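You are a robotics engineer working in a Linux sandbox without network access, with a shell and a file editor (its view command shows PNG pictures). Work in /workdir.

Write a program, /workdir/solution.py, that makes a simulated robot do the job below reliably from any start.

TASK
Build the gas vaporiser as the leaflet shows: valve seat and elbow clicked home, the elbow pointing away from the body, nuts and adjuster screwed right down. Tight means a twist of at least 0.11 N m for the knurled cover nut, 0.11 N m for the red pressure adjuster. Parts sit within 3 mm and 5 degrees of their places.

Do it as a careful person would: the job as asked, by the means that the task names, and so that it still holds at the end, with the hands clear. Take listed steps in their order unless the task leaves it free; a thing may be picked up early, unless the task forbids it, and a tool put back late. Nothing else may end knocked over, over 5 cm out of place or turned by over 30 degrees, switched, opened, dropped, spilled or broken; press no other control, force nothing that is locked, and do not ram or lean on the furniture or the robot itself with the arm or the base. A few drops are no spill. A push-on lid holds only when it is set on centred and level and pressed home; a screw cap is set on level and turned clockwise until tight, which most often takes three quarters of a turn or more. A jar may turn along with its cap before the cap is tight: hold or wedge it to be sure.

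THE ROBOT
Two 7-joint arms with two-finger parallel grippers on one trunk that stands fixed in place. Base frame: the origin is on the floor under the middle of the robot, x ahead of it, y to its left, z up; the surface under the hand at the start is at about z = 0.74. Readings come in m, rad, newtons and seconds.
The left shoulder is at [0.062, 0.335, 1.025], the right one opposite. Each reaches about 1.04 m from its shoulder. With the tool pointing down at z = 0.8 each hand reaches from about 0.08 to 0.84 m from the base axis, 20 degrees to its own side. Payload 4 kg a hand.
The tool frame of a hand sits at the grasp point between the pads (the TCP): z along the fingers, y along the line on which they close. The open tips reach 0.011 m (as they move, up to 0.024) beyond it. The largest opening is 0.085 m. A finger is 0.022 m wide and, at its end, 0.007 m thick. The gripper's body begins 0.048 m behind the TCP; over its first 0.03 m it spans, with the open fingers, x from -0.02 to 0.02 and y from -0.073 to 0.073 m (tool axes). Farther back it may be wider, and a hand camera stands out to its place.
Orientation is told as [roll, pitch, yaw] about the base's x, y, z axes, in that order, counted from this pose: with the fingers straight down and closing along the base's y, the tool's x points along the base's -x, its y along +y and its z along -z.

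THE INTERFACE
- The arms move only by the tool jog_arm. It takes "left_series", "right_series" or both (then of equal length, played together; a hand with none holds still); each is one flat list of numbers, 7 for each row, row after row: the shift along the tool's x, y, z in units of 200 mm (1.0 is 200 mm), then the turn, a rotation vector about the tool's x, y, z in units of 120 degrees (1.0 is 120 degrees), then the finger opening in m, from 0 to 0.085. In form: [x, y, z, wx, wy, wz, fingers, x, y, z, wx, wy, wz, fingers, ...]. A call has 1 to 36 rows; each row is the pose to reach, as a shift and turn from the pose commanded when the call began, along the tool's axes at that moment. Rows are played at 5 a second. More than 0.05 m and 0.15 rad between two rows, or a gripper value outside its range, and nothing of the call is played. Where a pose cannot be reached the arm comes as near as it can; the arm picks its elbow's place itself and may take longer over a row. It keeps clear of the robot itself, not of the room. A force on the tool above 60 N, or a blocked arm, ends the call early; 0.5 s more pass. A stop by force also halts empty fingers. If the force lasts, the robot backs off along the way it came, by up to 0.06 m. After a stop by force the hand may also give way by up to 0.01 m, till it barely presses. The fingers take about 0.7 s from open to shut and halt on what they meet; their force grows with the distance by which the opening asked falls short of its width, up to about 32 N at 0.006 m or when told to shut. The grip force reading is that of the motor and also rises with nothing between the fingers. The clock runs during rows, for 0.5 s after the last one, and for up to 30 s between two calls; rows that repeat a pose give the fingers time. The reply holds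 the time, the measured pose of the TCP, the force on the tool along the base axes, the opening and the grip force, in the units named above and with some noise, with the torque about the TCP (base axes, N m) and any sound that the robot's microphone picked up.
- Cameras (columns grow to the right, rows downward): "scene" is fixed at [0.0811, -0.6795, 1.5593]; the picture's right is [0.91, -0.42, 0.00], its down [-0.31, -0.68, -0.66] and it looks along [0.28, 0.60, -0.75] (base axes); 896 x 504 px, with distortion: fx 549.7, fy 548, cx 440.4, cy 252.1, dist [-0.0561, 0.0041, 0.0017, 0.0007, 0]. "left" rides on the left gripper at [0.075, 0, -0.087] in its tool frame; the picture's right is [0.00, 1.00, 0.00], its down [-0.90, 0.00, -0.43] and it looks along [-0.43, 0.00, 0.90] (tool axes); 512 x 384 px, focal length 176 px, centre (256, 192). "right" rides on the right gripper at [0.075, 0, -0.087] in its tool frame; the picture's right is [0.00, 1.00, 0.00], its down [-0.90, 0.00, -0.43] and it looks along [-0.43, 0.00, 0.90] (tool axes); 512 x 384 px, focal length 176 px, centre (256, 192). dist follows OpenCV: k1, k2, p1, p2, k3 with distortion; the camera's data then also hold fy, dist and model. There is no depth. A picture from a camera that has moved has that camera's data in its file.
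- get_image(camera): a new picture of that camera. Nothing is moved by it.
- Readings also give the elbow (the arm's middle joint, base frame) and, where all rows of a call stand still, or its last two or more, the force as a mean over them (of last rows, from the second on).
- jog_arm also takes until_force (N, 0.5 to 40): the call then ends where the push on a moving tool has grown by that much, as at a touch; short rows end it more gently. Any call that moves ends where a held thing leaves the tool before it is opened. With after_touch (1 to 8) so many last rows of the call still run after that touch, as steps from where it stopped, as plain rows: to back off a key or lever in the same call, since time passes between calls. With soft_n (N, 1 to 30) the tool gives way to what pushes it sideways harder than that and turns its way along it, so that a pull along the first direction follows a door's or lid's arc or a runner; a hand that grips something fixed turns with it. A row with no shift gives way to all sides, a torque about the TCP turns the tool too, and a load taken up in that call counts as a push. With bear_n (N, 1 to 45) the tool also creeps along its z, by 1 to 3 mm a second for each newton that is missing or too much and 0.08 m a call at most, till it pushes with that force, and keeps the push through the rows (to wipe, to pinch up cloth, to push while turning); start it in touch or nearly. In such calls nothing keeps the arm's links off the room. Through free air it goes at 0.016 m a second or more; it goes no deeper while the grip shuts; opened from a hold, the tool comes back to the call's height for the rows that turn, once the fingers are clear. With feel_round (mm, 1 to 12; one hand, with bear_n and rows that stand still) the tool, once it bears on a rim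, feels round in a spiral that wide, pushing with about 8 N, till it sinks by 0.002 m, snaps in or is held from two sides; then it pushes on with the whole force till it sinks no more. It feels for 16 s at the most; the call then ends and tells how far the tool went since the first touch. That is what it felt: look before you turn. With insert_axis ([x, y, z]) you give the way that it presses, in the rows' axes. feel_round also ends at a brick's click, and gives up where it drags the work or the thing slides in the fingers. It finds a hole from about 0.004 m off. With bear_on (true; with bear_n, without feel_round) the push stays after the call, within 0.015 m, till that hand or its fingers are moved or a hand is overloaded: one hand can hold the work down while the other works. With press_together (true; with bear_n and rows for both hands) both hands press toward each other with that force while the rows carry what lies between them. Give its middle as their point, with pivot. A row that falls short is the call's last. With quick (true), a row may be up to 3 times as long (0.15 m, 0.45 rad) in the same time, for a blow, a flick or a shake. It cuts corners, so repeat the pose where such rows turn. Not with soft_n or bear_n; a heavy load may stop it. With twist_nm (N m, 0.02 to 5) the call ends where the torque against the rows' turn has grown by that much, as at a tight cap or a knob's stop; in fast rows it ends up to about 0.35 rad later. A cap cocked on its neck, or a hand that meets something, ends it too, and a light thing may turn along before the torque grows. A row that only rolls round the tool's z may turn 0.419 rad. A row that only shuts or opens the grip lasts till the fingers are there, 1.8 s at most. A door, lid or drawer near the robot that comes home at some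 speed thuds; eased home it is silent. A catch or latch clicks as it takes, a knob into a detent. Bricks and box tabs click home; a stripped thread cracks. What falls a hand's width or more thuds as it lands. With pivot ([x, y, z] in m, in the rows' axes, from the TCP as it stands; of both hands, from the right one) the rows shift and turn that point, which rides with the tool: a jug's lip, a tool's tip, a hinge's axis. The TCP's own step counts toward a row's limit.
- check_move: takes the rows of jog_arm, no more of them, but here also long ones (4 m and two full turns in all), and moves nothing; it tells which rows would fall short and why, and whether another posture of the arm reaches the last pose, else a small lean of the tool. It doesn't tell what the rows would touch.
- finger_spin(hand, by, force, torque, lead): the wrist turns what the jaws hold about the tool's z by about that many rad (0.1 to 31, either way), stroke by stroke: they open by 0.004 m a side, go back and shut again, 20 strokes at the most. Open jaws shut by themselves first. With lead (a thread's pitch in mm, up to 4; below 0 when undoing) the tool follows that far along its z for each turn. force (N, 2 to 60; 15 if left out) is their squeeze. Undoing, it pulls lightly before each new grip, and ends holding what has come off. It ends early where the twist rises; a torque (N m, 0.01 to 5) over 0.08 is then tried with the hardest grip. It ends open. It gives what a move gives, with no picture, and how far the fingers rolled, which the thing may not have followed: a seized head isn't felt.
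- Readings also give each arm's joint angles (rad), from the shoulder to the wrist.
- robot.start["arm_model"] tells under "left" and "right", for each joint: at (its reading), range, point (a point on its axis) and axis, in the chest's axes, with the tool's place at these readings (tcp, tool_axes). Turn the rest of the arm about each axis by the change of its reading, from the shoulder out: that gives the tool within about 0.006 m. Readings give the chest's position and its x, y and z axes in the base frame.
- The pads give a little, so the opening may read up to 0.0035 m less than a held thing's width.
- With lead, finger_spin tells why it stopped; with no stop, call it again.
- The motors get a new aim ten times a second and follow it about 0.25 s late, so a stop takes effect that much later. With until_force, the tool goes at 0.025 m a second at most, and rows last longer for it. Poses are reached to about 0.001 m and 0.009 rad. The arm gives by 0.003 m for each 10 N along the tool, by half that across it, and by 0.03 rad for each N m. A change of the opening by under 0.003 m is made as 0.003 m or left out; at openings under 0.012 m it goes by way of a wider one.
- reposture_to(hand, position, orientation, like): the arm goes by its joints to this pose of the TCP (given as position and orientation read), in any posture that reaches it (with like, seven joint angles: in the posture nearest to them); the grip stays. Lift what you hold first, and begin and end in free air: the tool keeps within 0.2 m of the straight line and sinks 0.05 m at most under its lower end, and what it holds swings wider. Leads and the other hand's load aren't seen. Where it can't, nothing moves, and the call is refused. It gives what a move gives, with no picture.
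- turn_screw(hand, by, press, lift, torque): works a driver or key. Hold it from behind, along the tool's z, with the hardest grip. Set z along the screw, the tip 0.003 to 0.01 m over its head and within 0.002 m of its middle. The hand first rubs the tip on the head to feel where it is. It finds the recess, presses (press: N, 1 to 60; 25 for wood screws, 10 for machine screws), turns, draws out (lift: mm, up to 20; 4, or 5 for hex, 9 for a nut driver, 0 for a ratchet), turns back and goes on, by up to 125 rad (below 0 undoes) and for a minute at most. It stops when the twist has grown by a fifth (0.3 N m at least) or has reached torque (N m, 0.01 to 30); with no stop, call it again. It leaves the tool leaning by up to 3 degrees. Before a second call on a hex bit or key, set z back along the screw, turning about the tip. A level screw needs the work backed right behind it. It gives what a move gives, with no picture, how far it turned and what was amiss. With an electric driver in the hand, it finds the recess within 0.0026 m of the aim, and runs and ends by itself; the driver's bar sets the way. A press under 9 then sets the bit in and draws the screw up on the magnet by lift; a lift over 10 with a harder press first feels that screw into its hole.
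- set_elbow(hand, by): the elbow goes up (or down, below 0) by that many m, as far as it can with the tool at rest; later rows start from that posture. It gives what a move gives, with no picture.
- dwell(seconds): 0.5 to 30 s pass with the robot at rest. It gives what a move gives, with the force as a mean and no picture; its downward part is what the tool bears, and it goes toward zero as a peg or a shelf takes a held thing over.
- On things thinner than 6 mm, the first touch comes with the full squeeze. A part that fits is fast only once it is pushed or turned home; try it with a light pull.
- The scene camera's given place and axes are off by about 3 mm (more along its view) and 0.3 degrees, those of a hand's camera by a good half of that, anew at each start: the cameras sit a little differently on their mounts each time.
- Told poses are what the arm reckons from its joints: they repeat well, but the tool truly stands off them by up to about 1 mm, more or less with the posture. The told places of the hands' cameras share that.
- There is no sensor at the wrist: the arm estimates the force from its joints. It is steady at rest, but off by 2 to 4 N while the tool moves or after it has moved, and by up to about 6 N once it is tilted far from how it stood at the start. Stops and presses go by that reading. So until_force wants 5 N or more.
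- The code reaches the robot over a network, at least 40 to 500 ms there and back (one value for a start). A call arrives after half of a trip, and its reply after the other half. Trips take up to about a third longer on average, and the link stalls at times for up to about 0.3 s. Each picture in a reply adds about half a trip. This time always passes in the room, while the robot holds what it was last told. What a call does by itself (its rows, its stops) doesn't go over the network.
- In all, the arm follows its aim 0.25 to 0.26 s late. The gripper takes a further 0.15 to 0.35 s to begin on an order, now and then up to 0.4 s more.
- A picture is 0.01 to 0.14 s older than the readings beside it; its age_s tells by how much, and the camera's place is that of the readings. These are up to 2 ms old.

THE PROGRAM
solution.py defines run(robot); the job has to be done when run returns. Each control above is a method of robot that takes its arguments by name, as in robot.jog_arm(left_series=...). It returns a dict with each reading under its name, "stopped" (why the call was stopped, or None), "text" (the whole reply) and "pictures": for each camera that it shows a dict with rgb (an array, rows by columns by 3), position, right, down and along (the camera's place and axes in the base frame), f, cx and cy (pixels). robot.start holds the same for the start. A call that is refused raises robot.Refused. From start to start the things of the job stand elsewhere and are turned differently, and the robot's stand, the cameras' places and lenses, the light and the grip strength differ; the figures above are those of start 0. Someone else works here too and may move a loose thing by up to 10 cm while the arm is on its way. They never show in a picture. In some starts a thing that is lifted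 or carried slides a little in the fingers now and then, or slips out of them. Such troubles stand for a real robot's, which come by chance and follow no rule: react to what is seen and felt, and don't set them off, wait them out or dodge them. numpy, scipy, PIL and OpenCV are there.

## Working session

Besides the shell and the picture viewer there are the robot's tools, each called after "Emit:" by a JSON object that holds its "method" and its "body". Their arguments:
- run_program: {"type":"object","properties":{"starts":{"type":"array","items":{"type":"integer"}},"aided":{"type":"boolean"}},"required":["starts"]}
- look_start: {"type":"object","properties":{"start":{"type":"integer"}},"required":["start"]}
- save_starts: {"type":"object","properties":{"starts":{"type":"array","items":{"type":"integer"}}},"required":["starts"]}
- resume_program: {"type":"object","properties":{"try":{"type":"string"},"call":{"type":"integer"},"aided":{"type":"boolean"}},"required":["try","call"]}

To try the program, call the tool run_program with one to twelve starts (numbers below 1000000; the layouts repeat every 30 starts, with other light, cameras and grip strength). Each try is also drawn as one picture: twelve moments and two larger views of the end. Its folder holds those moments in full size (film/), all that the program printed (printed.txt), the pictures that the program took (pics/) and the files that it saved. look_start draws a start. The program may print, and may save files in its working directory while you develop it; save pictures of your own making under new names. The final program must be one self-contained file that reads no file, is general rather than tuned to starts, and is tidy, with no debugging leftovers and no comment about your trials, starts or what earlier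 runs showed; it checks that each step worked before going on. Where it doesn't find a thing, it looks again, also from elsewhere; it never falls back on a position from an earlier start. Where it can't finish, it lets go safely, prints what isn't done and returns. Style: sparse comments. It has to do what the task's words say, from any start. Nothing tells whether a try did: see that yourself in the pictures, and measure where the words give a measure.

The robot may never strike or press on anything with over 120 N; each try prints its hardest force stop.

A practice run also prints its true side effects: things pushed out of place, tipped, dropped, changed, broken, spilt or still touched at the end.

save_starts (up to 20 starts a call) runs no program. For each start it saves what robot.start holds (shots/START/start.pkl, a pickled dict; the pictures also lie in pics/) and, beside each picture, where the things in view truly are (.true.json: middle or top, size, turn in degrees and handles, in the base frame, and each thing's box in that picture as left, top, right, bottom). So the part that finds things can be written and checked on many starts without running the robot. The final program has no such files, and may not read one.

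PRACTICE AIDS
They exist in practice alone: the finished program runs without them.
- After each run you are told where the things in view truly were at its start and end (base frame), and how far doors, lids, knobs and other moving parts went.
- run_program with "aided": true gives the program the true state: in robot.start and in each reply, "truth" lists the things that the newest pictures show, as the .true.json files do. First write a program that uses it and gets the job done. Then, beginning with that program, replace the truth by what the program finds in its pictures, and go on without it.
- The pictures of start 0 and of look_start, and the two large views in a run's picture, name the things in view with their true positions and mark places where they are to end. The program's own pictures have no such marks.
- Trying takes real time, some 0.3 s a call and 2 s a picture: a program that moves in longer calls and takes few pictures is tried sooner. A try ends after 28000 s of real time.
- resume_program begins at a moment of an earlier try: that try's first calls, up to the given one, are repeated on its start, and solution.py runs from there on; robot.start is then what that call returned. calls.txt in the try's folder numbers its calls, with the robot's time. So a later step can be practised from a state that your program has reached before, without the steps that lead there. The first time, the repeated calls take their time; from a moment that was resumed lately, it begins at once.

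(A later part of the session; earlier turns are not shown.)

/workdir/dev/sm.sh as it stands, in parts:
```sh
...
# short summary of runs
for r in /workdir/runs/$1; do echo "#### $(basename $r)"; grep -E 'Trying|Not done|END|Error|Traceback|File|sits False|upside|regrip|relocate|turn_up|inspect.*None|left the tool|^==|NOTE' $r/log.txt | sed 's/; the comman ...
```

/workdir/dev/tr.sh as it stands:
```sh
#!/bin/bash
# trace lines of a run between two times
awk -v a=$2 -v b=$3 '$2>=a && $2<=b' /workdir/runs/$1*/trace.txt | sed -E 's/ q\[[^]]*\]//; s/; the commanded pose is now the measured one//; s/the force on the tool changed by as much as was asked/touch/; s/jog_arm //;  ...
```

Emit:
{"method": "run_program", "body": {"starts": [141,142,143,144,145,146,147,148,149,150,151,152], "aided": true}}

```text
start 141: the program ran to its end; ended at 1022 s after 376 calls; force stops 0; side effects: none; picture: runs/036_start141/film.png
truly, at the start (base frame, m): vaporiser body middle [0.457, 0.156, 0.768], turned -84.0 degrees; bronze filter thimble middle [0.584, 0.114, 0.751], turned 71.0 degrees; valve rocker middle [0.353, 0.353, 0.745], turned -33.0 degrees; orange bossed diaphragm middle [0.289, 0.131, 0.749], turned 16.0 degrees; blue main spring middle [0.63, 0.395, 0.755], turned 174.0 degrees; nylon spring seat middle [0.431, 0.354, 0.747], turned -106.0 degrees; black tower cover middle [0.524, -0.124, 0.764], turned 167.0 degrees; brass valve seat middle [0.593, 0.262, 0.748], turned 134.0 degrees; knurled cover nut middle [0.384, -0.005, 0.746], turned 35.0 degrees; knurled cover nut middle [0.428, -0.009, 0.746], turned 67.0 degrees; knurled cover nut middle [0.245, -0.081, 0.746], turned 113.0 degrees; knurled cover nut middle [0.295, -0.18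, 0.746], turned 161.0 degrees; red pressure adjuster middle [0.575, 0.036, 0.751], turned -39.0 degrees; green outlet elbow middle [0.427, -0.321, 0.751], turned 21.0 degrees; vaporiser leaflet middle [0.741, 0.078, 0.873], turned -96.0 degrees
truly, at the end (base frame, m): vaporiser body middle [0.519, 0.011, 0.768], turned -80.0 degrees; bronze filter thimble middle [0.537, 0.004, 0.761], turned 3.0 degrees; valve rocker middle [0.353, 0.353, 0.745], turned -33.0 degrees; orange bossed diaphragm middle [0.289, 0.131, 0.749], turned 16.0 degrees; blue main spring middle [0.63, 0.395, 0.755], turned 174.0 degrees; nylon spring seat middle [0.431, 0.354, 0.747], turned -106.0 degrees; black tower cover middle [0.521, -0.141, 0.764], turned 170.0 degrees; brass valve seat middle [0.521, 0.048, 0.758], turned -175.0 degrees; knurled cover nut middle [0.384, -0.005, 0.746], turned 35.0 degrees; knurled cover nut middle [0.428, -0.009, 0.746], turned 67.0 degrees; knurled cover nut middle [0.245, -0.081, 0.746], turned 113.0 degrees; knurled cover nut middle [0.295, -0.18, 0.746], turned 161.0 degrees; red pressure adjuster middle [0.567, 0.088, 0.752], turned 95.0 degrees; green outlet elbow middle [0.427, -0.321, 0.751], turned 21.0 degrees; length of timber middle [0.79, 0.57, 0.759], turned -86.0 degrees

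start 142: the program ran to its end; ended at 784 s after 377 calls; force stops 0; side effects: none; picture: runs/036_start142/film.png
truly, at the start (base frame, m): vaporiser body middle [0.46, 0.105, 0.768], turned -85.0 degrees; bronze filter thimble middle [0.571, 0.343, 0.751], turned -5.0 degrees; valve rocker middle [0.482, 0.361, 0.745], turned 63.0 degrees; orange bossed diaphragm middle [0.286, 0.111, 0.749], turned 27.0 degrees; blue main spring middle [0.28, 0.378, 0.755], turned 47.0 degrees; nylon spring seat middle [0.418, 0.373, 0.747], turned 163.0 degrees; black tower cover middle [0.5, -0.11, 0.764], turned 95.0 degrees; brass valve seat middle [0.587, 0.18, 0.748], turned -109.0 degrees; knurled cover nut middle [0.394, -0.057, 0.746], turned -93.0 degrees; knurled cover nut middle [0.342, -0.042, 0.746], turned 116.0 degrees; knurled cover nut middle [0.335, -0.163, 0.746], turned 94.0 degrees; knurled cover nut middle [0.285, -0.311, 0.746], turned -6.0 degrees; red pressure adjuster middle [0.617, 0.022, 0.751], turned -124.0 degrees; green outlet elbow middle [0.633, -0.201, 0.751], turned -180.0 degrees; vaporiser leaflet middle [0.76, 0.132, 0.873], turned -92.0 degrees
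truly, at the end (base frame, m): vaporiser body middle [0.46, 0.105, 0.768], turned -85.0 degrees; bronze filter thimble middle [0.478, 0.097, 0.761], turned -56.0 degrees; valve rocker middle [0.482, 0.361, 0.745], turned 63.0 degrees; orange bossed diaphragm middle [0.286, 0.111, 0.749], turned 27.0 degrees; blue main spring middle [0.28, 0.378, 0.755], turned 47.0 degrees; nylon spring seat middle [0.418, 0.373, 0.747], turned 163.0 degrees; black tower cover middle [0.499, -0.111, 0.764], turned 95.0 degrees; brass valve seat middle [0.55, 0.025, 0.748], turned -85.0 degrees; knurled cover nut middle [0.394, -0.057, 0.746], turned -93.0 degrees; knurled cover nut middle [0.342, -0.042, 0.746], turned 116.0 degrees; knurled cover nut middle [0.376, -0.121, 0.746], turned 95.0 degrees; knurled cover nut middle [0.285, -0.311, 0.746], turned -6.0 degrees; red pressure adjuster middle [0.617, 0.022, 0.751], turned -124.0 degrees; green outlet elbow middle [0.633, -0.201, 0.751], turned -180.0 degrees; length of timber middle [0.79, 0.57, 0.759], turned -86.0 degrees

start 143: the program ran to its end; ended at 1046 s after 398 calls; force stops 0; side effects: none; picture: runs/036_start143/film.png
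truly, at the start (base frame, m): vaporiser body middle [0.51, 0.042, 0.768], turned -89.0 degrees; bronze filter thimble middle [0.374, 0.141, 0.751], turned -116.0 degrees; valve rocker middle [0.494, 0.224, 0.745], turned -45.0 degrees; orange bossed diaphragm middle [0.591, 0.489, 0.749], turned 19.0 degrees; blue main spring middle [0.472, 0.291, 0.755], turned 59.0 degrees; nylon spring seat middle [0.373, 0.366, 0.747], turned -173.0 degrees; black tower cover middle [0.583, -0.146, 0.764], turned 5.0 degrees; brass valve seat middle [0.601, 0.209, 0.748], turned -63.0 degrees; knurled cover nut middle [0.479, -0.122, 0.746], turned 151.0 degrees; knurled cover nut middle [0.405, -0.064, 0.746], turned 122.0 degrees; knurled cover nut middle [0.441, -0.201, 0.746], turned 108.0 degrees; knurled cover nut middle [0.405, -0.309, 0.746], turned 101.0 degrees; red pressure adjuster middle [0.645, 0.012, 0.751], turned 9.0 degrees; green outlet elbow middle [0.485, -0.273, 0.751], turned -5.0 degrees; length of timber middle [0.84, 0.52, 0.759], turned -86.0 degrees
truly, at the end (base frame, m): vaporiser body middle [0.408, 0.013, 0.774], turned -93.0 degrees; bronze filter thimble middle [0.424, 0.002, 0.768], turned -85.0 degrees; valve rocker middle [0.494, 0.224, 0.745], turned -45.0 degrees; orange bossed diaphragm middle [0.591, 0.489, 0.749], turned 19.0 degrees; blue main spring middle [0.472, 0.291, 0.755], turned 59.0 degrees; black tower cover middle [0.583, -0.146, 0.764], turned 5.0 degrees; brass valve seat middle [0.372, 0.024, 0.762], turned -112.0 degrees; knurled cover nut middle [0.479, -0.122, 0.746], turned 151.0 degrees; knurled cover nut middle [0.406, -0.069, 0.747], turned 123.0 degrees; knurled cover nut middle [0.441, -0.201, 0.746],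 turned 108.0 degrees; knurled cover nut middle [0.405, -0.309, 0.746], turned 101.0 degrees; red pressure adjuster middle [0.645, 0.012, 0.751], turned 9.0 degrees; green outlet elbow middle [0.485, -0.273, 0.751], turned -5.0 degrees; length of timber middle [0.84, 0.52, 0.759], turned -86.0 degrees

start 144: the program ran to its end; ended at 4987 s after 1877 calls; force stops 0; side effects: none; picture: runs/036_start144/film.png
truly, at the start (base frame, m): vaporiser body middle [0.563, -0.113, 0.768], turned -89.0 degrees; bronze filter thimble middle [0.737, 0.149, 0.751], turned 56.0 degrees; valve rocker middle [0.703, 0.247, 0.745], turned 176.0 degrees; orange bossed diaphragm middle [0.418, -0.053, 0.749], turned -90.0 degrees; blue main spring middle [0.471, 0.121, 0.755], turned 102.0 degrees; nylon spring seat middle [0.388, 0.183, 0.747], turned 21.0 degrees; black tower cover middle [0.619, -0.321, 0.764], turned -94.0 degrees; brass valve seat middle [0.662, 0.02, 0.748], turned 18.0 degrees; knurled cover nut middle [0.382, -0.18, 0.746], turned 79.0 degrees; knurled cover nut middle [0.35, -0.246, 0.746], turned -20.0 degrees; knurled cover nut middle [0.354, -0.338, 0.746], turned 5.0 degrees; knurled cover nut middle [0.496, -0.445, 0.746], turned 88.0 degrees; red pressure adjuster middle [0.654, -0.17, 0.751], turned 64.0 degrees; green outlet elbow middle [0.501, -0.356, 0.756], turned -93.0 degrees
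truly, at the end (base frame, m): vaporiser body middle [0.563, -0.113, 0.768], turned -89.0 degrees; bronze filter thimble middle [0.58, -0.123, 0.761], turned -4.0 degrees; orange bossed diaphragm middle [0.418, -0.053, 0.749], turned -90.0 degrees; blue main spring middle [0.471, 0.121, 0.755], turned 102.0 degrees; nylon spring seat middle [0.388, 0.183, 0.747], turned 21.0 degrees; black tower cover middle [0.619, -0.321, 0.764], turned -94.0 degrees; knurled cover nut middle [0.422, -0.149, 0.746], turned 82.0 degrees; knurled cover nut middle [0.349, -0.125, 0.746], turned -7.0 degrees; knurled cover nut middle [0.566, -0.14, 0.756], turned -103.0 degrees; knurled cover nut middle [0.5, -0.229, 0.746], turned 37.0 degrees; red pressure adjuster middle [0.654, -0.17, 0.751], turned 64.0 degrees; green outlet elbow middle [0.501, -0.356, 0.756], turned -93.0 degrees

start 145: the program ran to its end; ended at 3312 s after 1466 calls; force stops 0; side effects: none; picture: runs/036_start145/film.png
truly, at the start (base frame, m): vaporiser body middle [0.542, 0.052, 0.768], turned -92.0 degrees; bronze filter thimble middle [0.659, 0.247, 0.751], turned 52.0 degrees; valve rocker middle [0.347, 0.376, 0.745], turned -157.0 degrees; orange bossed diaphragm middle [0.361, 0.212, 0.749], turned -42.0 degrees; blue main spring middle [0.606, 0.285, 0.755], turned -47.0 degrees; nylon spring seat middle [0.425, 0.436, 0.747], turned 26.0 degrees; black tower cover middle [0.538, -0.204, 0.764], turned 93.0 degrees; brass valve seat middle [0.549, 0.181, 0.748], turned 110.0 degrees; knurled cover nut middle [0.341, -0.011, 0.746], turned 122.0 degrees; knurled cover nut middle [0.327, -0.097, 0.746], turned -175.0 degrees; knurled cover nut middle [0.499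, -0.109, 0.746], turned -165.0 degrees; knurled cover nut middle [0.42, -0.273, 0.746], turned 58.0 degrees; red pressure adjuster middle [0.635, 0.021, 0.751], turned 62.0 degrees; green outlet elbow middle [0.617, -0.305, 0.751], turned 174.0 degrees; vaporiser leaflet middle [0.801, 0.058, 0.873], turned -89.0 degrees
truly, at the end (base frame, m): vaporiser body middle [0.542, 0.053, 0.768], turned -92.0 degrees; bronze filter thimble middle [0.558, 0.043, 0.761], turned -19.0 degrees; valve rocker middle [0.347, 0.376, 0.745], turned -157.0 degrees; orange bossed diaphragm middle [0.361, 0.212, 0.749], turned -42.0 degrees; blue main spring middle [0.606, 0.285, 0.755], turned -47.0 degrees; nylon spring seat middle [0.425, 0.436, 0.747], turned 26.0 degrees; black tower cover middle [0.538, -0.204, 0.764], turned 93.0 degrees; brass valve seat middle [0.502, 0.081, 0.757], turned -125.0 degrees; knurled cover nut middle [0.434, 0.006, 0.746], turned 135.0 degrees; knurled cover nut middle [0.453, -0.075, 0.746], turned -174.0 degrees; knurled cover nut middle [0.548, -0.097, 0.746], turned 158.0 degrees; knurled cover nut middle [0.452, -0.097, 0.746], turned 53.0 degrees; red pressure adjuster middle [0.635, 0.021, 0.751], turned 62.0 degrees; green outlet elbow middle [0.617, -0.305, 0.751], turned 174.0 degrees; length of timber middle [0.84, 0.52, 0.759], turned -86.0 degrees

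start 146: the program ran to its end; ended at 1377 s after 581 calls; force stops 0; side effects: none; picture: runs/036_start146/film.png
truly, at the start (base frame, m): vaporiser body middle [0.471, 0.03, 0.768], turned -81.0 degrees; bronze filter thimble middle [0.588, 0.479, 0.751], turned -38.0 degrees; valve rocker middle [0.366, 0.417, 0.745], turned 112.0 degrees; orange bossed diaphragm middle [0.465, 0.235, 0.749], turned -92.0 degrees; blue main spring middle [0.329, 0.216, 0.755], turned -109.0 degrees; nylon spring seat middle [0.373, 0.33, 0.747], turned -161.0 degrees; black tower cover middle [0.544, -0.249, 0.764], turned -6.0 degrees; brass valve seat middle [0.561, 0.288, 0.748], turned 178.0 degrees; knurled cover nut middle [0.341, -0.017, 0.746], turned -81.0 degrees; knurled cover nut middle [0.422, -0.148, 0.746], turned 56.0 degrees; knurled cover nut middle [0.342, -0.182, 0.746], turned -33.0 degrees; knurled cover nut middle [0.287, -0.165, 0.746], turned 141.0 degrees; red pressure adjuster middle [0.608, -0.002, 0.751], turned 60.0 degrees; green outlet elbow middle [0.431, -0.319, 0.751], turned -150.0 degrees; vaporiser leaflet middle [0.812, 0.074, 0.873], turned -91.0 degrees
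truly, at the end (base frame, m): vaporiser body middle [0.47, 0.031, 0.768], turned -75.0 degrees; bronze filter thimble middle [0.489, 0.025, 0.761], turned -176.0 degrees; valve rocker middle [0.366, 0.417, 0.745], turned 112.0 degrees; orange bossed diaphragm middle [0.465, 0.235, 0.749], turned -92.0 degrees; blue main spring middle [0.329, 0.216, 0.755], turned -109.0 degrees; nylon spring seat middle [0.373, 0.33, 0.747], turned -161.0 degrees; black tower cover middle [0.544, -0.249, 0.764], turned -6.0 degrees; brass valve seat middle [0.456, 0.04, 0.761], turned -155.0 degrees; knurled cover nut middle [0.341, -0.017, 0.746], turned -81.0 degrees; knurled cover nut middle [0.375, -0.1, 0.746], turned 50.0 degrees; knurled cover nut middle [0.448, -0.122, 0.746], turned -36.0 degrees; knurled cover nut middle [0.378, -0.08, 0.746], turned 128.0 degrees; red pressure adjuster middle [0.608, -0.002, 0.751], turned 60.0 degrees; green outlet elbow middle [0.431, -0.319, 0.751], turned -150.0 degrees; length of timber middle [0.84, 0.52, 0.759], turned -86.0 degrees

start 147: the program ran to its end; ended at 1359 s after 505 calls; force stops 0; side effects: none; picture: runs/036_start147/film.png
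truly, at the start (base frame, m): vaporiser body middle [0.552, -0.019, 0.768], turned -101.0 degrees; bronze filter thimble middle [0.624, 0.228, 0.751], turned -158.0 degrees; valve rocker middle [0.675, 0.332, 0.745], turned 26.0 degrees; orange bossed diaphragm middle [0.458, 0.178, 0.749], turned 96.0 degrees; blue main spring middle [0.382, 0.005, 0.755], turned -68.0 degrees; nylon spring seat middle [0.526, 0.293, 0.747], turned -65.0 degrees; black tower cover middle [0.646, -0.292, 0.764], turned 92.0 degrees; brass valve seat middle [0.556, 0.12, 0.748], turned 26.0 degrees; knurled cover nut middle [0.565, -0.198, 0.746], turned -49.0 degrees; knurled cover nut middle [0.523, -0.232, 0.746], turned 83.0 degrees; knurled cover nut middle [0.415, -0.225, 0.746], turned -141.0 degrees; knurled cover nut middle [0.481, -0.484, 0.746], turned -40.0 degrees; red pressure adjuster middle [0.671, -0.137, 0.751], turned 28.0 degrees; green outlet elbow middle [0.533, -0.336, 0.756], turned -54.0 degrees
truly, at the end (base frame, m): vaporiser body middle [0.552, -0.013, 0.768], turned -97.0 degrees; bronze filter thimble middle [0.567, -0.025, 0.761], turned 53.0 degrees; valve rocker middle [0.675, 0.332, 0.745], turned 26.0 degrees; orange bossed diaphragm middle [0.458, 0.178, 0.749], turned 96.0 degrees; blue main spring middle [0.382, 0.005, 0.755], turned -68.0 degrees; nylon spring seat middle [0.526, 0.293, 0.747], turned -65.0 degrees; black tower cover middle [0.646, -0.292, 0.764], turned 92.0 degrees; brass valve seat middle [0.553, -0.042, 0.757], turned -69.0 degrees; knurled cover nut middle [0.565, -0.198, 0.746], turned -49.0 degrees; knurled cover nut middle [0.523, -0.232, 0.746], turned 83.0 degrees; knurled cover nut middle [0.415, -0.225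, 0.746], turned -141.0 degrees; knurled cover nut middle [0.481, -0.484, 0.746], turned -40.0 degrees; red pressure adjuster middle [0.671, -0.137, 0.751], turned 28.0 degrees; green outlet elbow middle [0.533, -0.336, 0.756], turned -54.0 degrees

start 148: the program ran to its end; ended at 452 s after 172 calls; force stops 0; side effects: none; picture: runs/036_start148/film.png
truly, at the start (base frame, m): vaporiser body middle [0.533, 0.037, 0.768], turned -96.0 degrees; bronze filter thimble middle [0.549, 0.314, 0.751], turned -153.0 degrees; valve rocker middle [0.488, 0.25, 0.745], turned 172.0 degrees; orange bossed diaphragm middle [0.345, 0.146, 0.749], turned -150.0 degrees; blue main spring middle [0.579, 0.384, 0.755], turned -34.0 degrees; nylon spring seat middle [0.497, 0.202, 0.747], turned -5.0 degrees; black tower cover middle [0.581, -0.181, 0.764], turned 174.0 degrees; brass valve seat middle [0.539, 0.204, 0.748], turned -13.0 degrees; knurled cover nut middle [0.412, -0.12, 0.746], turned -25.0 degrees; knurled cover nut middle [0.357, -0.129, 0.746], turned -81.0 degrees; knurled cover nut middle [0.447, -0.209, 0.746], turned 105.0 degrees; knurled cover nut middle [0.339, -0.305, 0.746], turned 5.0 degrees; red pressure adjuster middle [0.642, -0.011, 0.751], turned -87.0 degrees; green outlet elbow middle [0.427, -0.378, 0.751], turned -129.0 degrees; vaporiser leaflet middle [0.79, 0.0, 0.873], turned -86.0 degrees
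truly, at the end (base frame, m): vaporiser body middle [0.534, 0.037, 0.768], turned -96.0 degrees; bronze filter thimble middle [0.555, 0.047, 0.758], turned -135.0 degrees; valve rocker middle [0.488, 0.25, 0.745], turned 172.0 degrees; orange bossed diaphragm middle [0.345, 0.146, 0.749], turned -150.0 degrees; nylon spring seat middle [0.497, 0.202, 0.747], turned -5.0 degrees; black tower cover middle [0.581, -0.181, 0.764], turned 174.0 degrees; brass valve seat middle [0.539, 0.204, 0.748], turned -13.0 degrees; knurled cover nut middle [0.412, -0.12, 0.746], turned -25.0 degrees; knurled cover nut middle [0.357, -0.129, 0.746], turned -81.0 degrees; knurled cover nut middle [0.447, -0.209, 0.746], turned 105.0 degrees; knurled cover nut middle [0.339, -0.305, 0.746], turned 5.0 degrees; red pressure adjuster middle [0.642, -0.011, 0.751], turned -87.0 degrees; green outlet elbow middle [0.427, -0.378, 0.751], turned -129.0 degrees

start 149: the program ran to its end; ended at 1779 s after 839 calls; force stops 0; side effects: none; picture: runs/036_start149/film.png
truly, at the start (base frame, m): vaporiser body middle [0.461, 0.038, 0.768], turned -88.0 degrees; bronze filter thimble middle [0.544, 0.415, 0.751], turned -154.0 degrees; valve rocker middle [0.462, 0.212, 0.745], turned -167.0 degrees; orange bossed diaphragm middle [0.297, 0.136, 0.749], turned -157.0 degrees; blue main spring middle [0.389, 0.357, 0.755], turned 83.0 degrees; nylon spring seat middle [0.32, 0.252, 0.747], turned 143.0 degrees; black tower cover middle [0.288, -0.112, 0.764], turned -84.0 degrees; brass valve seat middle [0.556, 0.21, 0.748], turned -15.0 degrees; knurled cover nut middle [0.354, 0.026, 0.746], turned -81.0 degrees; knurled cover nut middle [0.436, -0.199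, 0.746], turned 112.0 degrees; knurled cover nut middle [0.318, -0.241, 0.746], turned 42.0 degrees; knurled cover nut middle [0.38, -0.335, 0.746], turned -60.0 degrees; red pressure adjuster middle [0.481, -0.144, 0.751], turned -41.0 degrees; green outlet elbow middle [0.541, -0.333, 0.751], turned -109.0 degrees; vaporiser leaflet middle [0.738, 0.068, 0.873], turned -90.0 degrees
truly, at the end (base frame, m): vaporiser body middle [0.459, 0.039, 0.768], turned -87.0 degrees; bronze filter thimble middle [0.476, 0.03, 0.761], turned -122.0 degrees; valve rocker middle [0.462, 0.212, 0.745], turned -167.0 degrees; orange bossed diaphragm middle [0.297, 0.136, 0.749], turned -157.0 degrees; blue main spring middle [0.389, 0.357, 0.755], turned 83.0 degrees; nylon spring seat middle [0.32, 0.252, 0.747], turned 143.0 degrees; black tower cover middle [0.288, -0.112, 0.764], turned -84.0 degrees; brass valve seat middle [0.469, 0.06, 0.757], turned -34.0 degrees; knurled cover nut middle [0.324, -0.026, 0.746], turned -79.0 degrees; knurled cover nut middle [0.436, -0.199, 0.746], turned 112.0 degrees; knurled cover nut middle [0.377, -0.15, 0.746], turned 42.0 degrees; knurled cover nut middle [0.38, -0.335, 0.746], turned -60.0 degrees; red pressure adjuster middle [0.48, -0.145, 0.751], turned -41.0 degrees; green outlet elbow middle [0.541, -0.333, 0.751], turned -109.0 degrees; length of timber middle [0.79, 0.52, 0.759], turned -86.0 degrees

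start 150: the program ran to its end; ended at 901 s after 392 calls; force stops 0; side effects: none; picture: runs/036_start150/film.png
truly, at the start (base frame, m): vaporiser body middle [0.485, -0.033, 0.768], turned 178.0 degrees; bronze filter thimble middle [0.462, 0.238, 0.751], turned -157.0 degrees; valve rocker middle [0.517, 0.137, 0.745], turned 85.0 degrees; orange bossed diaphragm middle [0.327, 0.125, 0.749], turned -73.0 degrees; blue main spring middle [0.506, 0.263, 0.755], turned 131.0 degrees; nylon spring seat middle [0.34, 0.285, 0.747], turned -82.0 degrees; black tower cover middle [0.514, -0.27, 0.764], turned -84.0 degrees; brass valve seat middle [0.544, 0.191, 0.748], turned -170.0 degrees; knurled cover nut middle [0.258, -0.066, 0.746], turned 60.0 degrees; knurled cover nut middle [0.292, -0.252, 0.746], turned 112.0 degrees; knurled cover nut middle [0.377, -0.206, 0.746], turned -146.0 degrees; knurled cover nut middle [0.362, -0.435, 0.746], turned 117.0 degrees; red pressure adjuster middle [0.492, -0.163, 0.751], turned -43.0 degrees; green outlet elbow middle [0.5, -0.421, 0.751], turned -121.0 degrees; vaporiser leaflet middle [0.703, -0.13, 0.873], turned -89.0 degrees
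truly, at the end (base frame, m): vaporiser body middle [0.484, -0.035, 0.768], turned 177.0 degrees; bronze filter thimble middle [0.473, -0.051, 0.761], turned -42.0 degrees; valve rocker middle [0.517, 0.137, 0.745], turned 85.0 degrees; orange bossed diaphragm middle [0.327, 0.125, 0.749], turned -73.0 degrees; blue main spring middle [0.506, 0.263, 0.755], turned 131.0 degrees; nylon spring seat middle [0.34, 0.285, 0.747], turned -82.0 degrees; black tower cover middle [0.515, -0.272, 0.764], turned -83.0 degrees; brass valve seat middle [0.457, -0.034, 0.758], turned -173.0 degrees; knurled cover nut middle [0.258, -0.066, 0.746], turned 60.0 degrees; knurled cover nut middle [0.292, -0.252, 0.746], turned 112.0 degrees; knurled cover nut middle [0.377, -0.206, 0.746], turned -146.0 degrees; knurled cover nut middle [0.362, -0.435, 0.746], turned 117.0 degrees; red pressure adjuster middle [0.492, -0.163, 0.751], turned -43.0 degrees; green outlet elbow middle [0.5, -0.421, 0.751], turned -121.0 degrees; length of timber middle [0.79, 0.42, 0.759], turned -86.0 degrees; vaporiser leaflet middle [0.703, -0.13, 0.873], turned -89.0 degrees

start 151: the program ran to its end; ended at 3122 s after 1160 calls; force stops 0; side effects: none; picture: runs/036_start151/film.png
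truly, at the start (base frame, m): vaporiser body middle [0.448, -0.004, 0.768], turned -90.0 degrees; bronze filter thimble middle [0.272, -0.048, 0.751], turned 56.0 degrees; valve rocker middle [0.406, 0.218, 0.745], turned -125.0 degrees; orange bossed diaphragm middle [0.509, 0.211, 0.749], turned 81.0 degrees; blue main spring middle [0.41, 0.134, 0.755], turned -27.0 degrees; nylon spring seat middle [0.412, 0.324, 0.747], turned -174.0 degrees; black tower cover middle [0.484, -0.209, 0.764], turned -84.0 degrees; brass valve seat middle [0.584, 0.057, 0.748], turned 25.0 degrees; knurled cover nut middle [0.304, -0.182, 0.746], turned -67.0 degrees; knurled cover nut middle [0.388, -0.143, 0.746], turned -122.0 degrees; knurled cover nut middle [0.305, -0.245, 0.746], turned -7.0 degrees; knurled cover nut middle [0.402, -0.343, 0.746], turned 136.0 degrees; red pressure adjuster middle [0.573, -0.035, 0.751], turned 34.0 degrees; green outlet elbow middle [0.529, -0.372, 0.751], turned -166.0 degrees; vaporiser leaflet middle [0.727, 0.05, 0.873], turned -92.0 degrees
truly, at the end (base frame, m): vaporiser body middle [0.448, -0.004, 0.768], turned -90.0 degrees; bronze filter thimble middle [0.465, -0.014, 0.761], turned -73.0 degrees; valve rocker middle [0.406, 0.218, 0.745], turned -125.0 degrees; orange bossed diaphragm middle [0.509, 0.211, 0.749], turned 81.0 degrees; blue main spring middle [0.41, 0.134, 0.755], turned -27.0 degrees; nylon spring seat middle [0.412, 0.324, 0.747], turned -174.0 degrees; black tower cover middle [0.484, -0.209, 0.764], turned -84.0 degrees; brass valve seat middle [0.437, -0.028, 0.757], turned 129.0 degrees; knurled cover nut middle [0.362, -0.091, 0.746], turned -68.0 degrees; knurled cover nut middle [0.328, -0.073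, 0.746], turned -115.0 degrees; knurled cover nut middle [0.35, -0.102, 0.749], turned -45.0 degrees; knurled cover nut middle [0.525, -0.1, 0.746], turned 160.0 degrees; red pressure adjuster middle [0.573, -0.035, 0.751], turned 34.0 degrees; green outlet elbow middle [0.529, -0.372, 0.751], turned -166.0 degrees; length of timber middle [0.79, 0.47, 0.759], turned -86.0 degrees

start 152: the program ran to its end; ended at 2319 s after 980 calls; force stops 0; side effects: none; picture: runs/036_start152/film.png
truly, at the start (base frame, m): vaporiser body middle [0.488, 0.021, 0.768], turned -90.0 degrees; bronze filter thimble middle [0.515, 0.174, 0.751], turned -149.0 degrees; valve rocker middle [0.49, 0.414, 0.745], turned 108.0 degrees; orange bossed diaphragm middle [0.348, 0.19, 0.749], turned 98.0 degrees; blue main spring middle [0.497, 0.241, 0.755], turned -96.0 degrees; nylon spring seat middle [0.483, 0.341, 0.747], turned 161.0 degrees; black tower cover middle [0.65, -0.292, 0.764], turned 29.0 degrees; brass valve seat middle [0.586, 0.093, 0.748], turned -51.0 degrees; knurled cover nut middle [0.391, -0.078, 0.746], turned 85.0 degrees; knurled cover nut middle [0.333, -0.104, 0.746], turned 94.0 degrees; knurled cover nut middle [0.49, -0.152, 0.746], turned 113.0 degrees; knurled cover nut middle [0.405, -0.246, 0.746], turned 79.0 degrees; red pressure adjuster middle [0.59, -0.05, 0.751], turned 90.0 degrees; green outlet elbow middle [0.45, -0.306, 0.751], turned 155.0 degrees; vaporiser leaflet middle [0.721, 0.032, 0.873], turned -88.0 degrees
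truly, at the end (base frame, m): vaporiser body middle [0.488, 0.021, 0.768], turned -90.0 degrees; bronze filter thimble middle [0.505, 0.012, 0.761], turned 61.0 degrees; valve rocker middle [0.49, 0.414, 0.745], turned 108.0 degrees; orange bossed diaphragm middle [0.348, 0.19, 0.749], turned 98.0 degrees; blue main spring middle [0.497, 0.241, 0.755], turned -96.0 degrees; nylon spring seat middle [0.483, 0.341, 0.747], turned 161.0 degrees; black tower cover middle [0.65, -0.292, 0.764], turned 29.0 degrees; brass valve seat middle [0.496, -0.008, 0.758], turned -63.0 degrees; knurled cover nut middle [0.425, -0.099, 0.746], turned 83.0 degrees; knurled cover nut middle [0.362, 0.049, 0.749], turned 158.0 degrees; knurled cover nut middle [0.521, -0.1, 0.746], turned 112.0 degrees; knurled cover nut middle [0.451, -0.125, 0.746], turned 81.0 degrees; red pressure adjuster middle [0.59, -0.05, 0.751], turned 90.0 degrees; green outlet elbow middle [0.45, -0.306, 0.751], turned 155.0 degrees; length of timber middle [0.84, 0.52, 0.759], turned -86.0 degrees
```

```bash
cd /workdir && ls runs | tail -3 && for s in 141 142 143 148; do echo "#### $s"; grep -E 'Trying|Not done|END|NOTE|^==|inspect|turn_up|relocate|upside' runs/036_start$s/log.txt | sed 's/; the commanded pose.*//' | cut -c1-130 | head -48; done
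```

```text
036_start150
036_start151
036_start152
#### 141
== 83.5 filter
  inspect left filter upright [0.585 0.115] s0.80 v15 err(0.7 0.8) tilt0
NOTE forced drop at (-5.6 -28.9 0.0)
  NOTE fell_in False
Trying again: forced
== 103.8 filter
  NOTE stray filter v18 s0.86 at(-5.3 -29.3 21.1) tilt1 truth(-5.4 -30.4 21.0) tilt0
  NOTE retrieve
  inspect left filter upright [0.517 0.053] s0.57 v22 err(34.2 33.3) tilt12
Trying again: a finger came down on something
== 172.0 filter
  inspect left None v23 for filter upright [0.517 0.053] s0.57 v22 err(47.2 50.3) tilt0
  NOTE stray filter v24 s0.71 at(125.4 44.8 7.1) tilt6 truth(157.7 6.4 21.0) tilt0
  NOTE retrieve
Trying again: a finger came down on something
== 208.7 filter
  inspect left None v28 for filter upright [0.503 0.036] s0.46 v27 err(31.6 32.9) tilt0
  NOTE stray filter v29 s0.72 at(124.2 45.0 7.3) tilt3 truth(157.9 7.4 21.0) tilt0
  NOTE retrieve
Trying again: a finger came down on something
== 257.4 filter
  NOTE stray filter v33 s0.56 at(-25.3 -2.0 24.8) tilt4 truth(1.2 -38.3 21.0) tilt0
  NOTE retrieve
Trying again: the fingers missed the filter
== 298.5 filter
  NOTE stray filter v37 s0.69 at(12.9 27.8 16.5) tilt7 truth(2.1 -39.0 21.0) tilt0
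  NOTE stray filter v40 s0.69 at(14.0 27.4 16.5) tilt3 truth(2.3 -39.0 21.0) tilt0
  NOTE retrieve
Trying again: the fingers missed the filter
== 351.1 filter
  NOTE stray filter v44 s0.72 at(13.1 28.6 16.2) tilt6 truth(2.6 -38.6 21.0) tilt0
  NOTE stray filter v47 s0.83 at(2.3 -37.6 21.5) tilt179 truth(2.5 -38.4 21.0) tilt0
  NOTE retrieve
  inspect right filter upright [ 0.399 -0.075] s0.80 v52 err(1.7 -1.2) tilt0
== 465.2 valve seat
  inspect right None v57 for valve seat lying [0.496 0.004] s0.38 v21 err(-97.3 -257.7) tilt0
  inspect right None v58 for valve seat upright [ 0.431 -0.009] s0.47 v57 err(-162.5 -270.9) tilt0
  inspect left valve seat upright [0.594 0.262] s0.72 v59 err(0.6 0.2) tilt0
NOTE forced drop at (-33.2 18.8 0.0)
  NOTE fell_in False
Trying again: forced
== 501.0 valve seat
  inspect left None v62 for valve seat lying [ 0.426 -0.01 ] s0.54 v61 err(-95.1 -58.0) tilt0
  NOTE stray valve seat v63 s0.79 at(-32.3 20.1 18.4) tilt3 truth(-31.4 19.6 18.0) tilt0
  NOTE stray valve seat v66 s0.86 at(-32.1 20.6 18.7) tilt3 truth(-31.7 19.7 18.0) tilt0
  NOTE retrieve
Trying again: a finger came down on something
== 568.0 valve seat
#### 142
== 89.7 filter
  inspect left filter upright [0.571 0.344] s0.82 v15 err(-0.5 1.0) tilt0
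NOTE forced drop at (-22.5 -24.5 0.0)
  NOTE fell_in False
Trying again: forced
== 115.6 filter
  NOTE stray filter v18 s0.85 at(-24.2 -27.2 21.6) tilt1 truth(-23.2 -27.0 21.0) tilt0
  NOTE retrieve
  inspect left filter upright [0.523 0.001] s0.71 v23 err(-0.8 0.4) tilt0
== 201.8 valve seat
  inspect left valve seat upright [0.586 0.18 ] s0.64 v28 err(-0.6 0.5) tilt0
NOTE forced drop at (-32.2 -2.7 0.0)
  NOTE fell_in False
Trying again: forced
== 222.2 valve seat
  NOTE stray valve seat v31 s0.84 at(-16.1 17.3 17.6) tilt177 truth(-16.0 17.4 18.0) tilt180
  NOTE retrieve
  inspect left valve seat upright [0.525 0.001] s0.85 v36 err(-1.2 -0.2) tilt180
  upside_down True
  turn_up
Trying again: a finger came down on something
== 294.1 valve seat
  inspect right valve seat upright [0.526 0.   ] s0.76 v38 err(-0.3 -0.6) tilt180
  upside_down True
  turn_up
Trying again: a finger came down on something
== 310.6 valve seat
  inspect right valve seat upright [0.526 0.   ] s0.75 v40 err(-0.3 -0.6) tilt180
  NOTE retrieve
  inspect left valve seat upright [ 0.525 -0.   ] s0.80 v42 err(-0.3 -0.1) tilt180
  upside_down True
  turn_up
Trying again: a finger came down on something
== 368.0 valve seat
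  inspect right valve seat upright [ 0.525 -0.001] s0.73 v44 err(0.1 -0.7) tilt180
  upside_down True
  turn_up
Trying again: a finger came down on something
== 383.6 valve seat
  inspect right valve seat upright [ 0.525 -0.001] s0.80 v46 err(0.3 -0.8) tilt180
  NOTE retrieve
  inspect left valve seat upright [0.524 0.   ] s0.79 v48 err(-0.8 0.1) tilt180
  upside_down True
  turn_up
Trying again: a finger came down on something
== 438.9 valve seat
  inspect right None v50 for valve seat upside down [0.524 0.   ] s0.79 v48 err(-32.8 -64.9) tilt180
  NOTE stray valve seat v51 s0.82 at(161.7 -70.7 9.0) tilt38 truth(52.6 104.5 8.0) tilt180
#### 143
== 99.9 filter
  inspect left filter upright [0.373 0.142] s0.84 v15 err(-0.7 1.4) tilt0
NOTE forced drop at (-23.8 12.1 0.0)
  NOTE fell_in False
Trying again: forced
== 121.4 filter
  NOTE stray filter v18 s0.84 at(-10.1 23.2 17.5) tilt93 truth(-9.2 23.9 18.0) tilt90
  NOTE retrieve
Trying again: the fingers missed the filter
== 163.8 filter
  NOTE stray filter v22 None truth(-8.9 26.8 18.0) tilt90
  inspect left None v25 for filter upright [ 0.479 -0.021] s0.33 v4 err(-47.3 -76.4) tilt90
  NOTE stray filter v26 s0.61 at(22.0 8.8 58.5) tilt27 truth(-8.8 26.7 18.0) tilt90
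  NOTE stray filter v29 s0.78 at(-10.4 26.4 16.4) tilt94 truth(-9.0 26.5 18.0) tilt90
  NOTE retrieve
  inspect right filter lying [ 0.577 -0.045] s0.66 v34 err(-0.4 -0.2) tilt90
  turn_up
  relocate
  inspect right filter lying [0.352 0.024] s0.70 v36 err(-0.1 -0.3) tilt90
  turn_up
  relocate
  inspect right filter lying [0.322 0.049] s0.68 v38 err(0.1 -0.7) tilt90
  turn_up
  inspect left filter upright [0.323 0.043] s0.84 v40 err(-0.3 1.4) tilt180
== 400.0 valve seat
  inspect left valve seat upright [0.6  0.21] s0.67 v45 err(-1.2 1.2) tilt0
NOTE forced drop at (-1.9 -38.9 0.0)
  NOTE fell_in False
Trying again: forced
== 421.5 valve seat
  NOTE stray valve seat v48 s0.84 at(2.1 -28.0 17.6) tilt178 truth(4.0 -27.6 18.0) tilt180
  NOTE retrieve
  inspect left valve seat upright [0.379 0.028] s0.63 v53 err(-0.6 1.8) tilt174
  upside_down True
  turn_up
Trying again: a finger came down on something
== 499.0 valve seat
  inspect right valve seat upright [0.38  0.026] s0.50 v55 err(0.0 0.1) tilt174
  upside_down True
  turn_up
Trying again: a finger came down on something
== 518.4 valve seat
  inspect left None v57 for valve seat lying [0.391 0.107] s0.59 v53 err(16.1 80.4) tilt174
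  NOTE stray valve seat v58 s0.85 at(17.0 -125.2 23.3) tilt176 truth(18.6 -124.6 23.0) tilt174
  NOTE stray valve seat v61 s0.79 at(16.9 -125.0 15.0) tilt9 truth(18.6 -124.6 23.0) tilt174
  NOTE retrieve
Trying again: the left arm does not reach its pose
== 625.0 valve seat
#### 148
== 85.8 filter
  inspect left filter upright [0.55  0.314] s0.83 v15 err(0.6 0.2) tilt0
NOTE forced drop at (9.0 42.8 0.0)
  NOTE fell_in False
Trying again: forced
== 108.9 filter
  NOTE stray filter v18 s0.73 at(-8.7 31.9 17.1) tilt93 truth(-8.9 30.7 18.0) tilt90
  NOTE retrieve
Trying again: a finger came down on something
== 143.5 filter
  NOTE stray filter v22 s0.76 at(-8.2 32.2 17.3) tilt92 truth(-8.0 32.6 18.0) tilt90
  NOTE retrieve
Trying again: a finger came down on something
== 184.1 filter
  NOTE stray filter v26 s0.76 at(-8.6 32.1 17.7) tilt94 truth(-9.1 31.2 18.0) tilt90
  NOTE retrieve
Trying again: a finger came down on something
== 218.2 filter
  NOTE stray filter v30 s0.77 at(-8.2 32.3 17.8) tilt92 truth(-7.9 32.7 18.0) tilt90
  NOTE retrieve
Trying again: a finger came down on something
== 254.2 filter
  NOTE stray filter v34 s0.75 at(-8.5 32.1 17.5) tilt97 truth(-9.0 30.8 18.0) tilt90
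  NOTE retrieve
Trying again: a finger came down on something
== 286.4 filter
  NOTE stray filter v38 s0.76 at(-8.5 32.2 17.2) tilt94 truth(-8.9 31.1 18.0) tilt90
  NOTE retrieve
Trying again: a finger came down on something
== 314.9 filter
  NOTE stray filter v42 s0.73 at(-8.5 32.4 17.6) tilt84 truth(-9.3 30.8 18.0) tilt90
  NOTE retrieve
Trying again: a finger came down on something
== 346.8 filter
  NOTE stray filter v46 s0.74 at(-8.4 31.7 16.8) tilt92 truth(-8.0 32.1 18.0) tilt90
  NOTE retrieve
Trying again: a finger came down on something
== 379.5 filter
  NOTE stray filter v50 s0.77 at(-8.1 32.4 18.1) tilt94 truth(-8.1 32.4 18.0) tilt90
  NOTE retrieve
Trying again: a finger came down on something
== 418.4 filter
  NOTE stray filter v54 s0.72 at(-8.5 31.7 17.9) tilt90 truth(-9.0 30.9 18.0) tilt90
  NOTE retrieve
Trying again: a finger came down on something
Not done: filter, valve seat, rocker (a finger came down on something)
END 452.4 done 0 real 1280
```

```bash
cd /workdir && cp keep/v3.py solution.py && for s in 141 142 143 144 145 146 147 148 149 150 151 152; do echo "#### $s $(grep -c 'NOTE forced' runs/036_start$s/log.txt) drops; $(grep 'Trying' runs/036_start$s/log.txt | sed 's/Trying again: //; s/; the comm.*//' | sort | uniq -c | sort -rn | awk '{$1=$1};1' | cut -c1-60 | tr '\n' ';') $(tail -2 runs/036_start$s/log.txt | cut -c1-100| tr '\n' ' ')"; done; bash dev/tr.sh 036_start142 283 312 260
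```

```text
#### 141 2 drops; 13 a finger came down on something;2 the fingers missed the filter;2 forced; Not done: valve seat, rocker (a finger came down on something) END 1022.1 done 1 real 2818 
#### 142 2 drops; 10 a finger came down on something;2 forced; Not done: valve seat, rocker (a finger came down on something) END 783.6 done 1 real 1525 
#### 143 2 drops; 7 a finger came down on something;2 the fingers missed the valve seat;2 forced;1 the left arm does not reach its pose;1 the fingers missed the filter; Not done: valve seat, rocker (a finger came down on something) END 1045.4 done 1 real 2565 
#### 144 3 drops; 9 a finger came down on something;6 the fingers missed the valve seat;3 forced;1 there is no place from which to look;1 the valve seat is caught;1 the valve seat could not be taken; Not done: valve seat, rocker (the fingers missed the valve seat) END 4986.6 done 1 real 6313 
#### 145 2 drops; 4 the fingers missed the valve seat;4 a finger came down on something;2 the valve seat could not be taken;2 forced;       3306.3 jog_arm   stopped in row 3 (right hand): the held thing left the tool; the commanded po END 3311.8 done 1 real 5124 
#### 146 2 drops; 6 a finger came down on something;3 the valve seat is caught;2 forced;1 the valve seat could not be taken; Not done: valve seat, rocker (the valve seat could not be taken) END 1376.5 done 1 real 3170 
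#### 147 4 drops; 20 a finger came down on something;4 forced;2 the valve seat is caught; Not done: valve seat, rocker (a finger came down on something) END 1359.1 done 1 real 3156 
#### 148 1 drops; 10 a finger came down on something;1 forced; Not done: filter, valve seat, rocker (a finger came down on something) END 452.4 done 0 real 1280 
#### 149 3 drops; 11 the fingers missed the valve seat;3 the valve seat slipped out of the fingers;3 forced;2 a finger came down on something;1 the filter slipped out of the fingers; Not done: valve seat, rocker (the fingers missed the valve seat) END 1779.1 done 1 real 3239 
#### 150 5 drops; 10 a finger came down on something;5 forced; Not done: valve seat, rocker (a finger came down on something) END 901.2 done 1 real 2246 
#### 151 1 drops; 4 a finger came down on something;3 the fingers missed the valve seat;2 the valve seat could not be taken;2 the filter slipped out of the fingers;1 the valve seat slipped out of the fingers;1 forced; Not done: valve seat, rocker (a finger came down on something) END 3122.3 done 1 real 4801 
#### 152 2 drops; 5 a finger came down on something;2 the valve seat could not be taken;2 the fingers missed the valve seat;2 forced;1 the valve seat slipped out of the fingers; the valve seat slipped out of the fingers END 2318.9 done 1 real 4256 
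133 286.2 valve_seat left [0.4806,0.4805,0.9984] [-0.001,0.002,1.566] F[0.2,0.3,0.4] w0.0316 | 
135 288.7 valve_seat right [0.5079,-0.1953,0.8917] [-0.003,0.644,-1.574] F[1.8,1.0,-0.4] w0.0316 | 
136 290.4 valve_seat right [0.5255,-0.0176,0.826] [0.004,1.049,-1.565] F[2.1,-1.6,0.0] w0.0316 | 
137 292.9 valve_seat {'until_force': 8} right [0.5246,-0.0177,0.7926] [0.002,1.045,-1.569] F[0.6,-0.6,1.9] w0.0316 | stopped in row 9 (right hand): touch; the commanded pose now lies on the row's line,as far along as the tool got
138 294.1 valve_seat right [0.5249,-0.0181,0.8424] [0.004,1.044,-1.567] F[1.9,-0.9,0.1] w0.0316 | 
139 296.3 valve_seat right [0.5253,-0.0549,0.8312] [-0.004,0.352,-1.573] F[0.1,0.6,0.2] w0.0316 | 
140 297.8 valve_seat right [0.5259,-0.0744,0.8161] [-0.003,0.002,-1.573] F[-0.4,0.6,0.9] w0.0316 | 
142 301.9 valve_seat right [0.5252,-0.0742,0.8252] [-0.003,0.002,-1.573] F[0.4,0.0,0.3] w0.0316 | 
143 302.9 valve_seat right [0.5264,0.0001,0.8253] [-0.002,-0.002,-1.573] F[1.0,-1.2,0.2] w0.0316 | 
146 305.4 valve_seat right [0.5258,-0.0121,0.8256] [0.005,0.7,-1.56] F[1.6,-1.1,-0.5] w0.0316 | 
147 306.9 valve_seat right [0.5259,-0.0181,0.8253] [0.007,1.051,-1.56] F[1.7,-0.8,-0.2] w0.0316 | 
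148 309.4 valve_seat {'until_force': 8} right [0.5262,-0.0183,0.7929] [0.005,1.047,-1.56] F[0.7,-0.8,2.8] w0.0316 | stopped in row 9 (right hand): touch; the commanded pose now lies on the row's line,as far along as the tool got
149 310.6 valve_seat right [0.5263,-0.0188,0.8432] [0.007,1.049,-1.56] F[0.1,-0.8,-0.8] w0.0316 | 
```

```bash
cd /workdir && sed -n 11,55p dev/log.py | cut -c1-330; cat dev/stray.py | cut -c1-250
```

```text
class Spy:
    def __init__(s,robot): s.r=robot; s.start=robot.start; s.Refused=robot.Refused; s.calls=open('trace.txt','w'); s.n=0
    def __getattr__(s,name):
        def call(**kw):
            r=getattr(s.r,name)(**kw); s.n+=1
            if 'truth' in r: DEV['truth']=r['truth']
            j=DEV['job']; a=j and j.active
            extra=' / '.join(l for l in r['text'].split('\n') if not l.startswith(('left','right','time','chest'))) if name!='get_image' else ''
            opts={k:v for k,v in kw.items() if not k.endswith('series')}
            if a and a.name+'_position' in r:
                h=a.name; line=f"{s.n} {r['time']} {DEV['tag']} {name} {opts} {h} {r[h+'_position']} {r[h+'_orientation']} F{r[h+'_contact_force']} w{r[h+'_width']} q{np.round(r[h+'_joint angles'],1).tolist()} | {extra[:200]}"
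                if a.hold:
                    tool=Pose(r[h+'_position'],Rotation.from_euler('xyz',r[h+'_orientation']).as_matrix()@TOOL_DOWN)
                    t=tr(a.hold.kind,tool.p)
                    if t: line+=f" || inhand {mm(tool.inv()@np.array(t['centre']))} tilt {t['tilt']} z {t['foot_top_z']}"
                s.calls.write(line+'\n'); s.calls.flush()
                if 'heard' in r['text'] or name=='finger_spin' or 'feel_round' in kw or 'left the tool' in r['text']:
                    t=[t for t in DEV['truth'] if 'body' in t['name'] or norm(np.array(t['centre'][:2])-r[h+'_position'][:2])<0.02]
                    log('     ',r['time'],name,kw.get('bear_n',''),kw.get('torque',''),extra[:170].replace('the twist at the wrist rose to the torque asked for','TWIST'),'|',' '.join(f"{u['name'].split()[-1]} {u['yaw']:.0f} {u['foot_top_z'][0]}" for u in t if 'body' in u['name'] or u['name'] in (NAMES['nut'],NAMES['adjuster'])) 
            return r
        return call
def tr(kind,p):
    T=[t for t in DEV['truth'] if t['name']==NAMES[kind.name]]
    return min(T,key=lambda t:norm(np.array(t['centre'][:2])-p[:2])) if T else None
_look=Arm.look
def look(self):
    v=_look(self); DEV['n']+=1; v.n=DEV['n']; b=self.job.bench
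    d=dict(pic=dict(f=v.f,cx=256.,cy=192.,position=v.told.p,right=v.told.R[:,0],down=v.told.R[:,1],along=v.told.R[:,2]),png=cv2.imencode('.png',v.rgb)[1],pose={'h':(v.tool.p,v.tool.R)},w={'h':v.width},mount=v.mount.copy(),truth=DEV['truth'],done=[STEPS.index(s) for s in b.done],body=b.body and (b.body.p,b.body.R),leaflet=b.leafl
    os.makedirs('views',exist_ok=True); pickle.dump(d,open(f'views/{v.n:03d}.pkl','wb'))
    return v
Arm.look=look
_fit=fit
def fit(*a,**k):
    r=_fit(*a,**k); DEV['fit']=r; return r
def hook(cls,name,before=None,after=None):
    f=getattr(cls,name)
    def g(self,*a,**k):
        c=before(self,*a,**k) if before else None
        try: r=f(self,*a,**k)
        except Setback as e:
            if after: after(self,e,c,*a,**k)
            raise
        if after: after(self,r,c,*a,**k)
        return r
    setattr(cls,name,g)
exec(open('/workdir/dev/off.py').read())
NAMES={'filter':'bronze filter thimble','valve seat':'brass valve seat','rocker':'valve rocker','diaphragm':'orange bossed diaphragm','spring':'blue main spring','spring seat':'nylon spring seat','cover':'black tower cover','nut':'knurled cover nut',
def cases(pattern,kinds=None):
    """distinct true stray states with their pictures"""
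    seen=set()
    for r in sorted(glob.glob('/workdir/runs/'+pattern)):
        run=r.split('/')[-1]
        try: S=pickle.load(open(r+'/strays.pkl','rb'))
        except FileNotFoundError: continue
        for s in S:
            if kinds and s['kind'] not in kinds: continue
            V=[lv(run,n) for n in s['views']]; b=V[0].b; kind=KN[s['kind']]
            done=[b.body@st.place(st.home+kind.height/2).p for st in b.done if st.kind is kind]
            T=[t for v in V for t in v.d['truth'] if t['name']==NAMES[kind.name] and all(norm(np.array(t['centre'])-p)>0.012 for p in done)]
            if not T: continue
            t=min(T,key=lambda t:norm(np.array(t['centre'][:2])-s['around'][:2])); key=(run,kind.name,tuple(np.round(np.array(t['centre'])/0.012)))
            if key in seen or norm(np.array(t['centre'][:2])-s['around'][:2])>0.1: continue
            seen.add(key)
            b.things=[]
            for k,po,p,pp,pR,sc in s['things']:
                x=Thing(KN[k],po,Pose(p),Pose(p).inv()@Pose(pp,pR),sc,V[0]); b.things.append(x)
            yield run,s,V,b,kind,t
```

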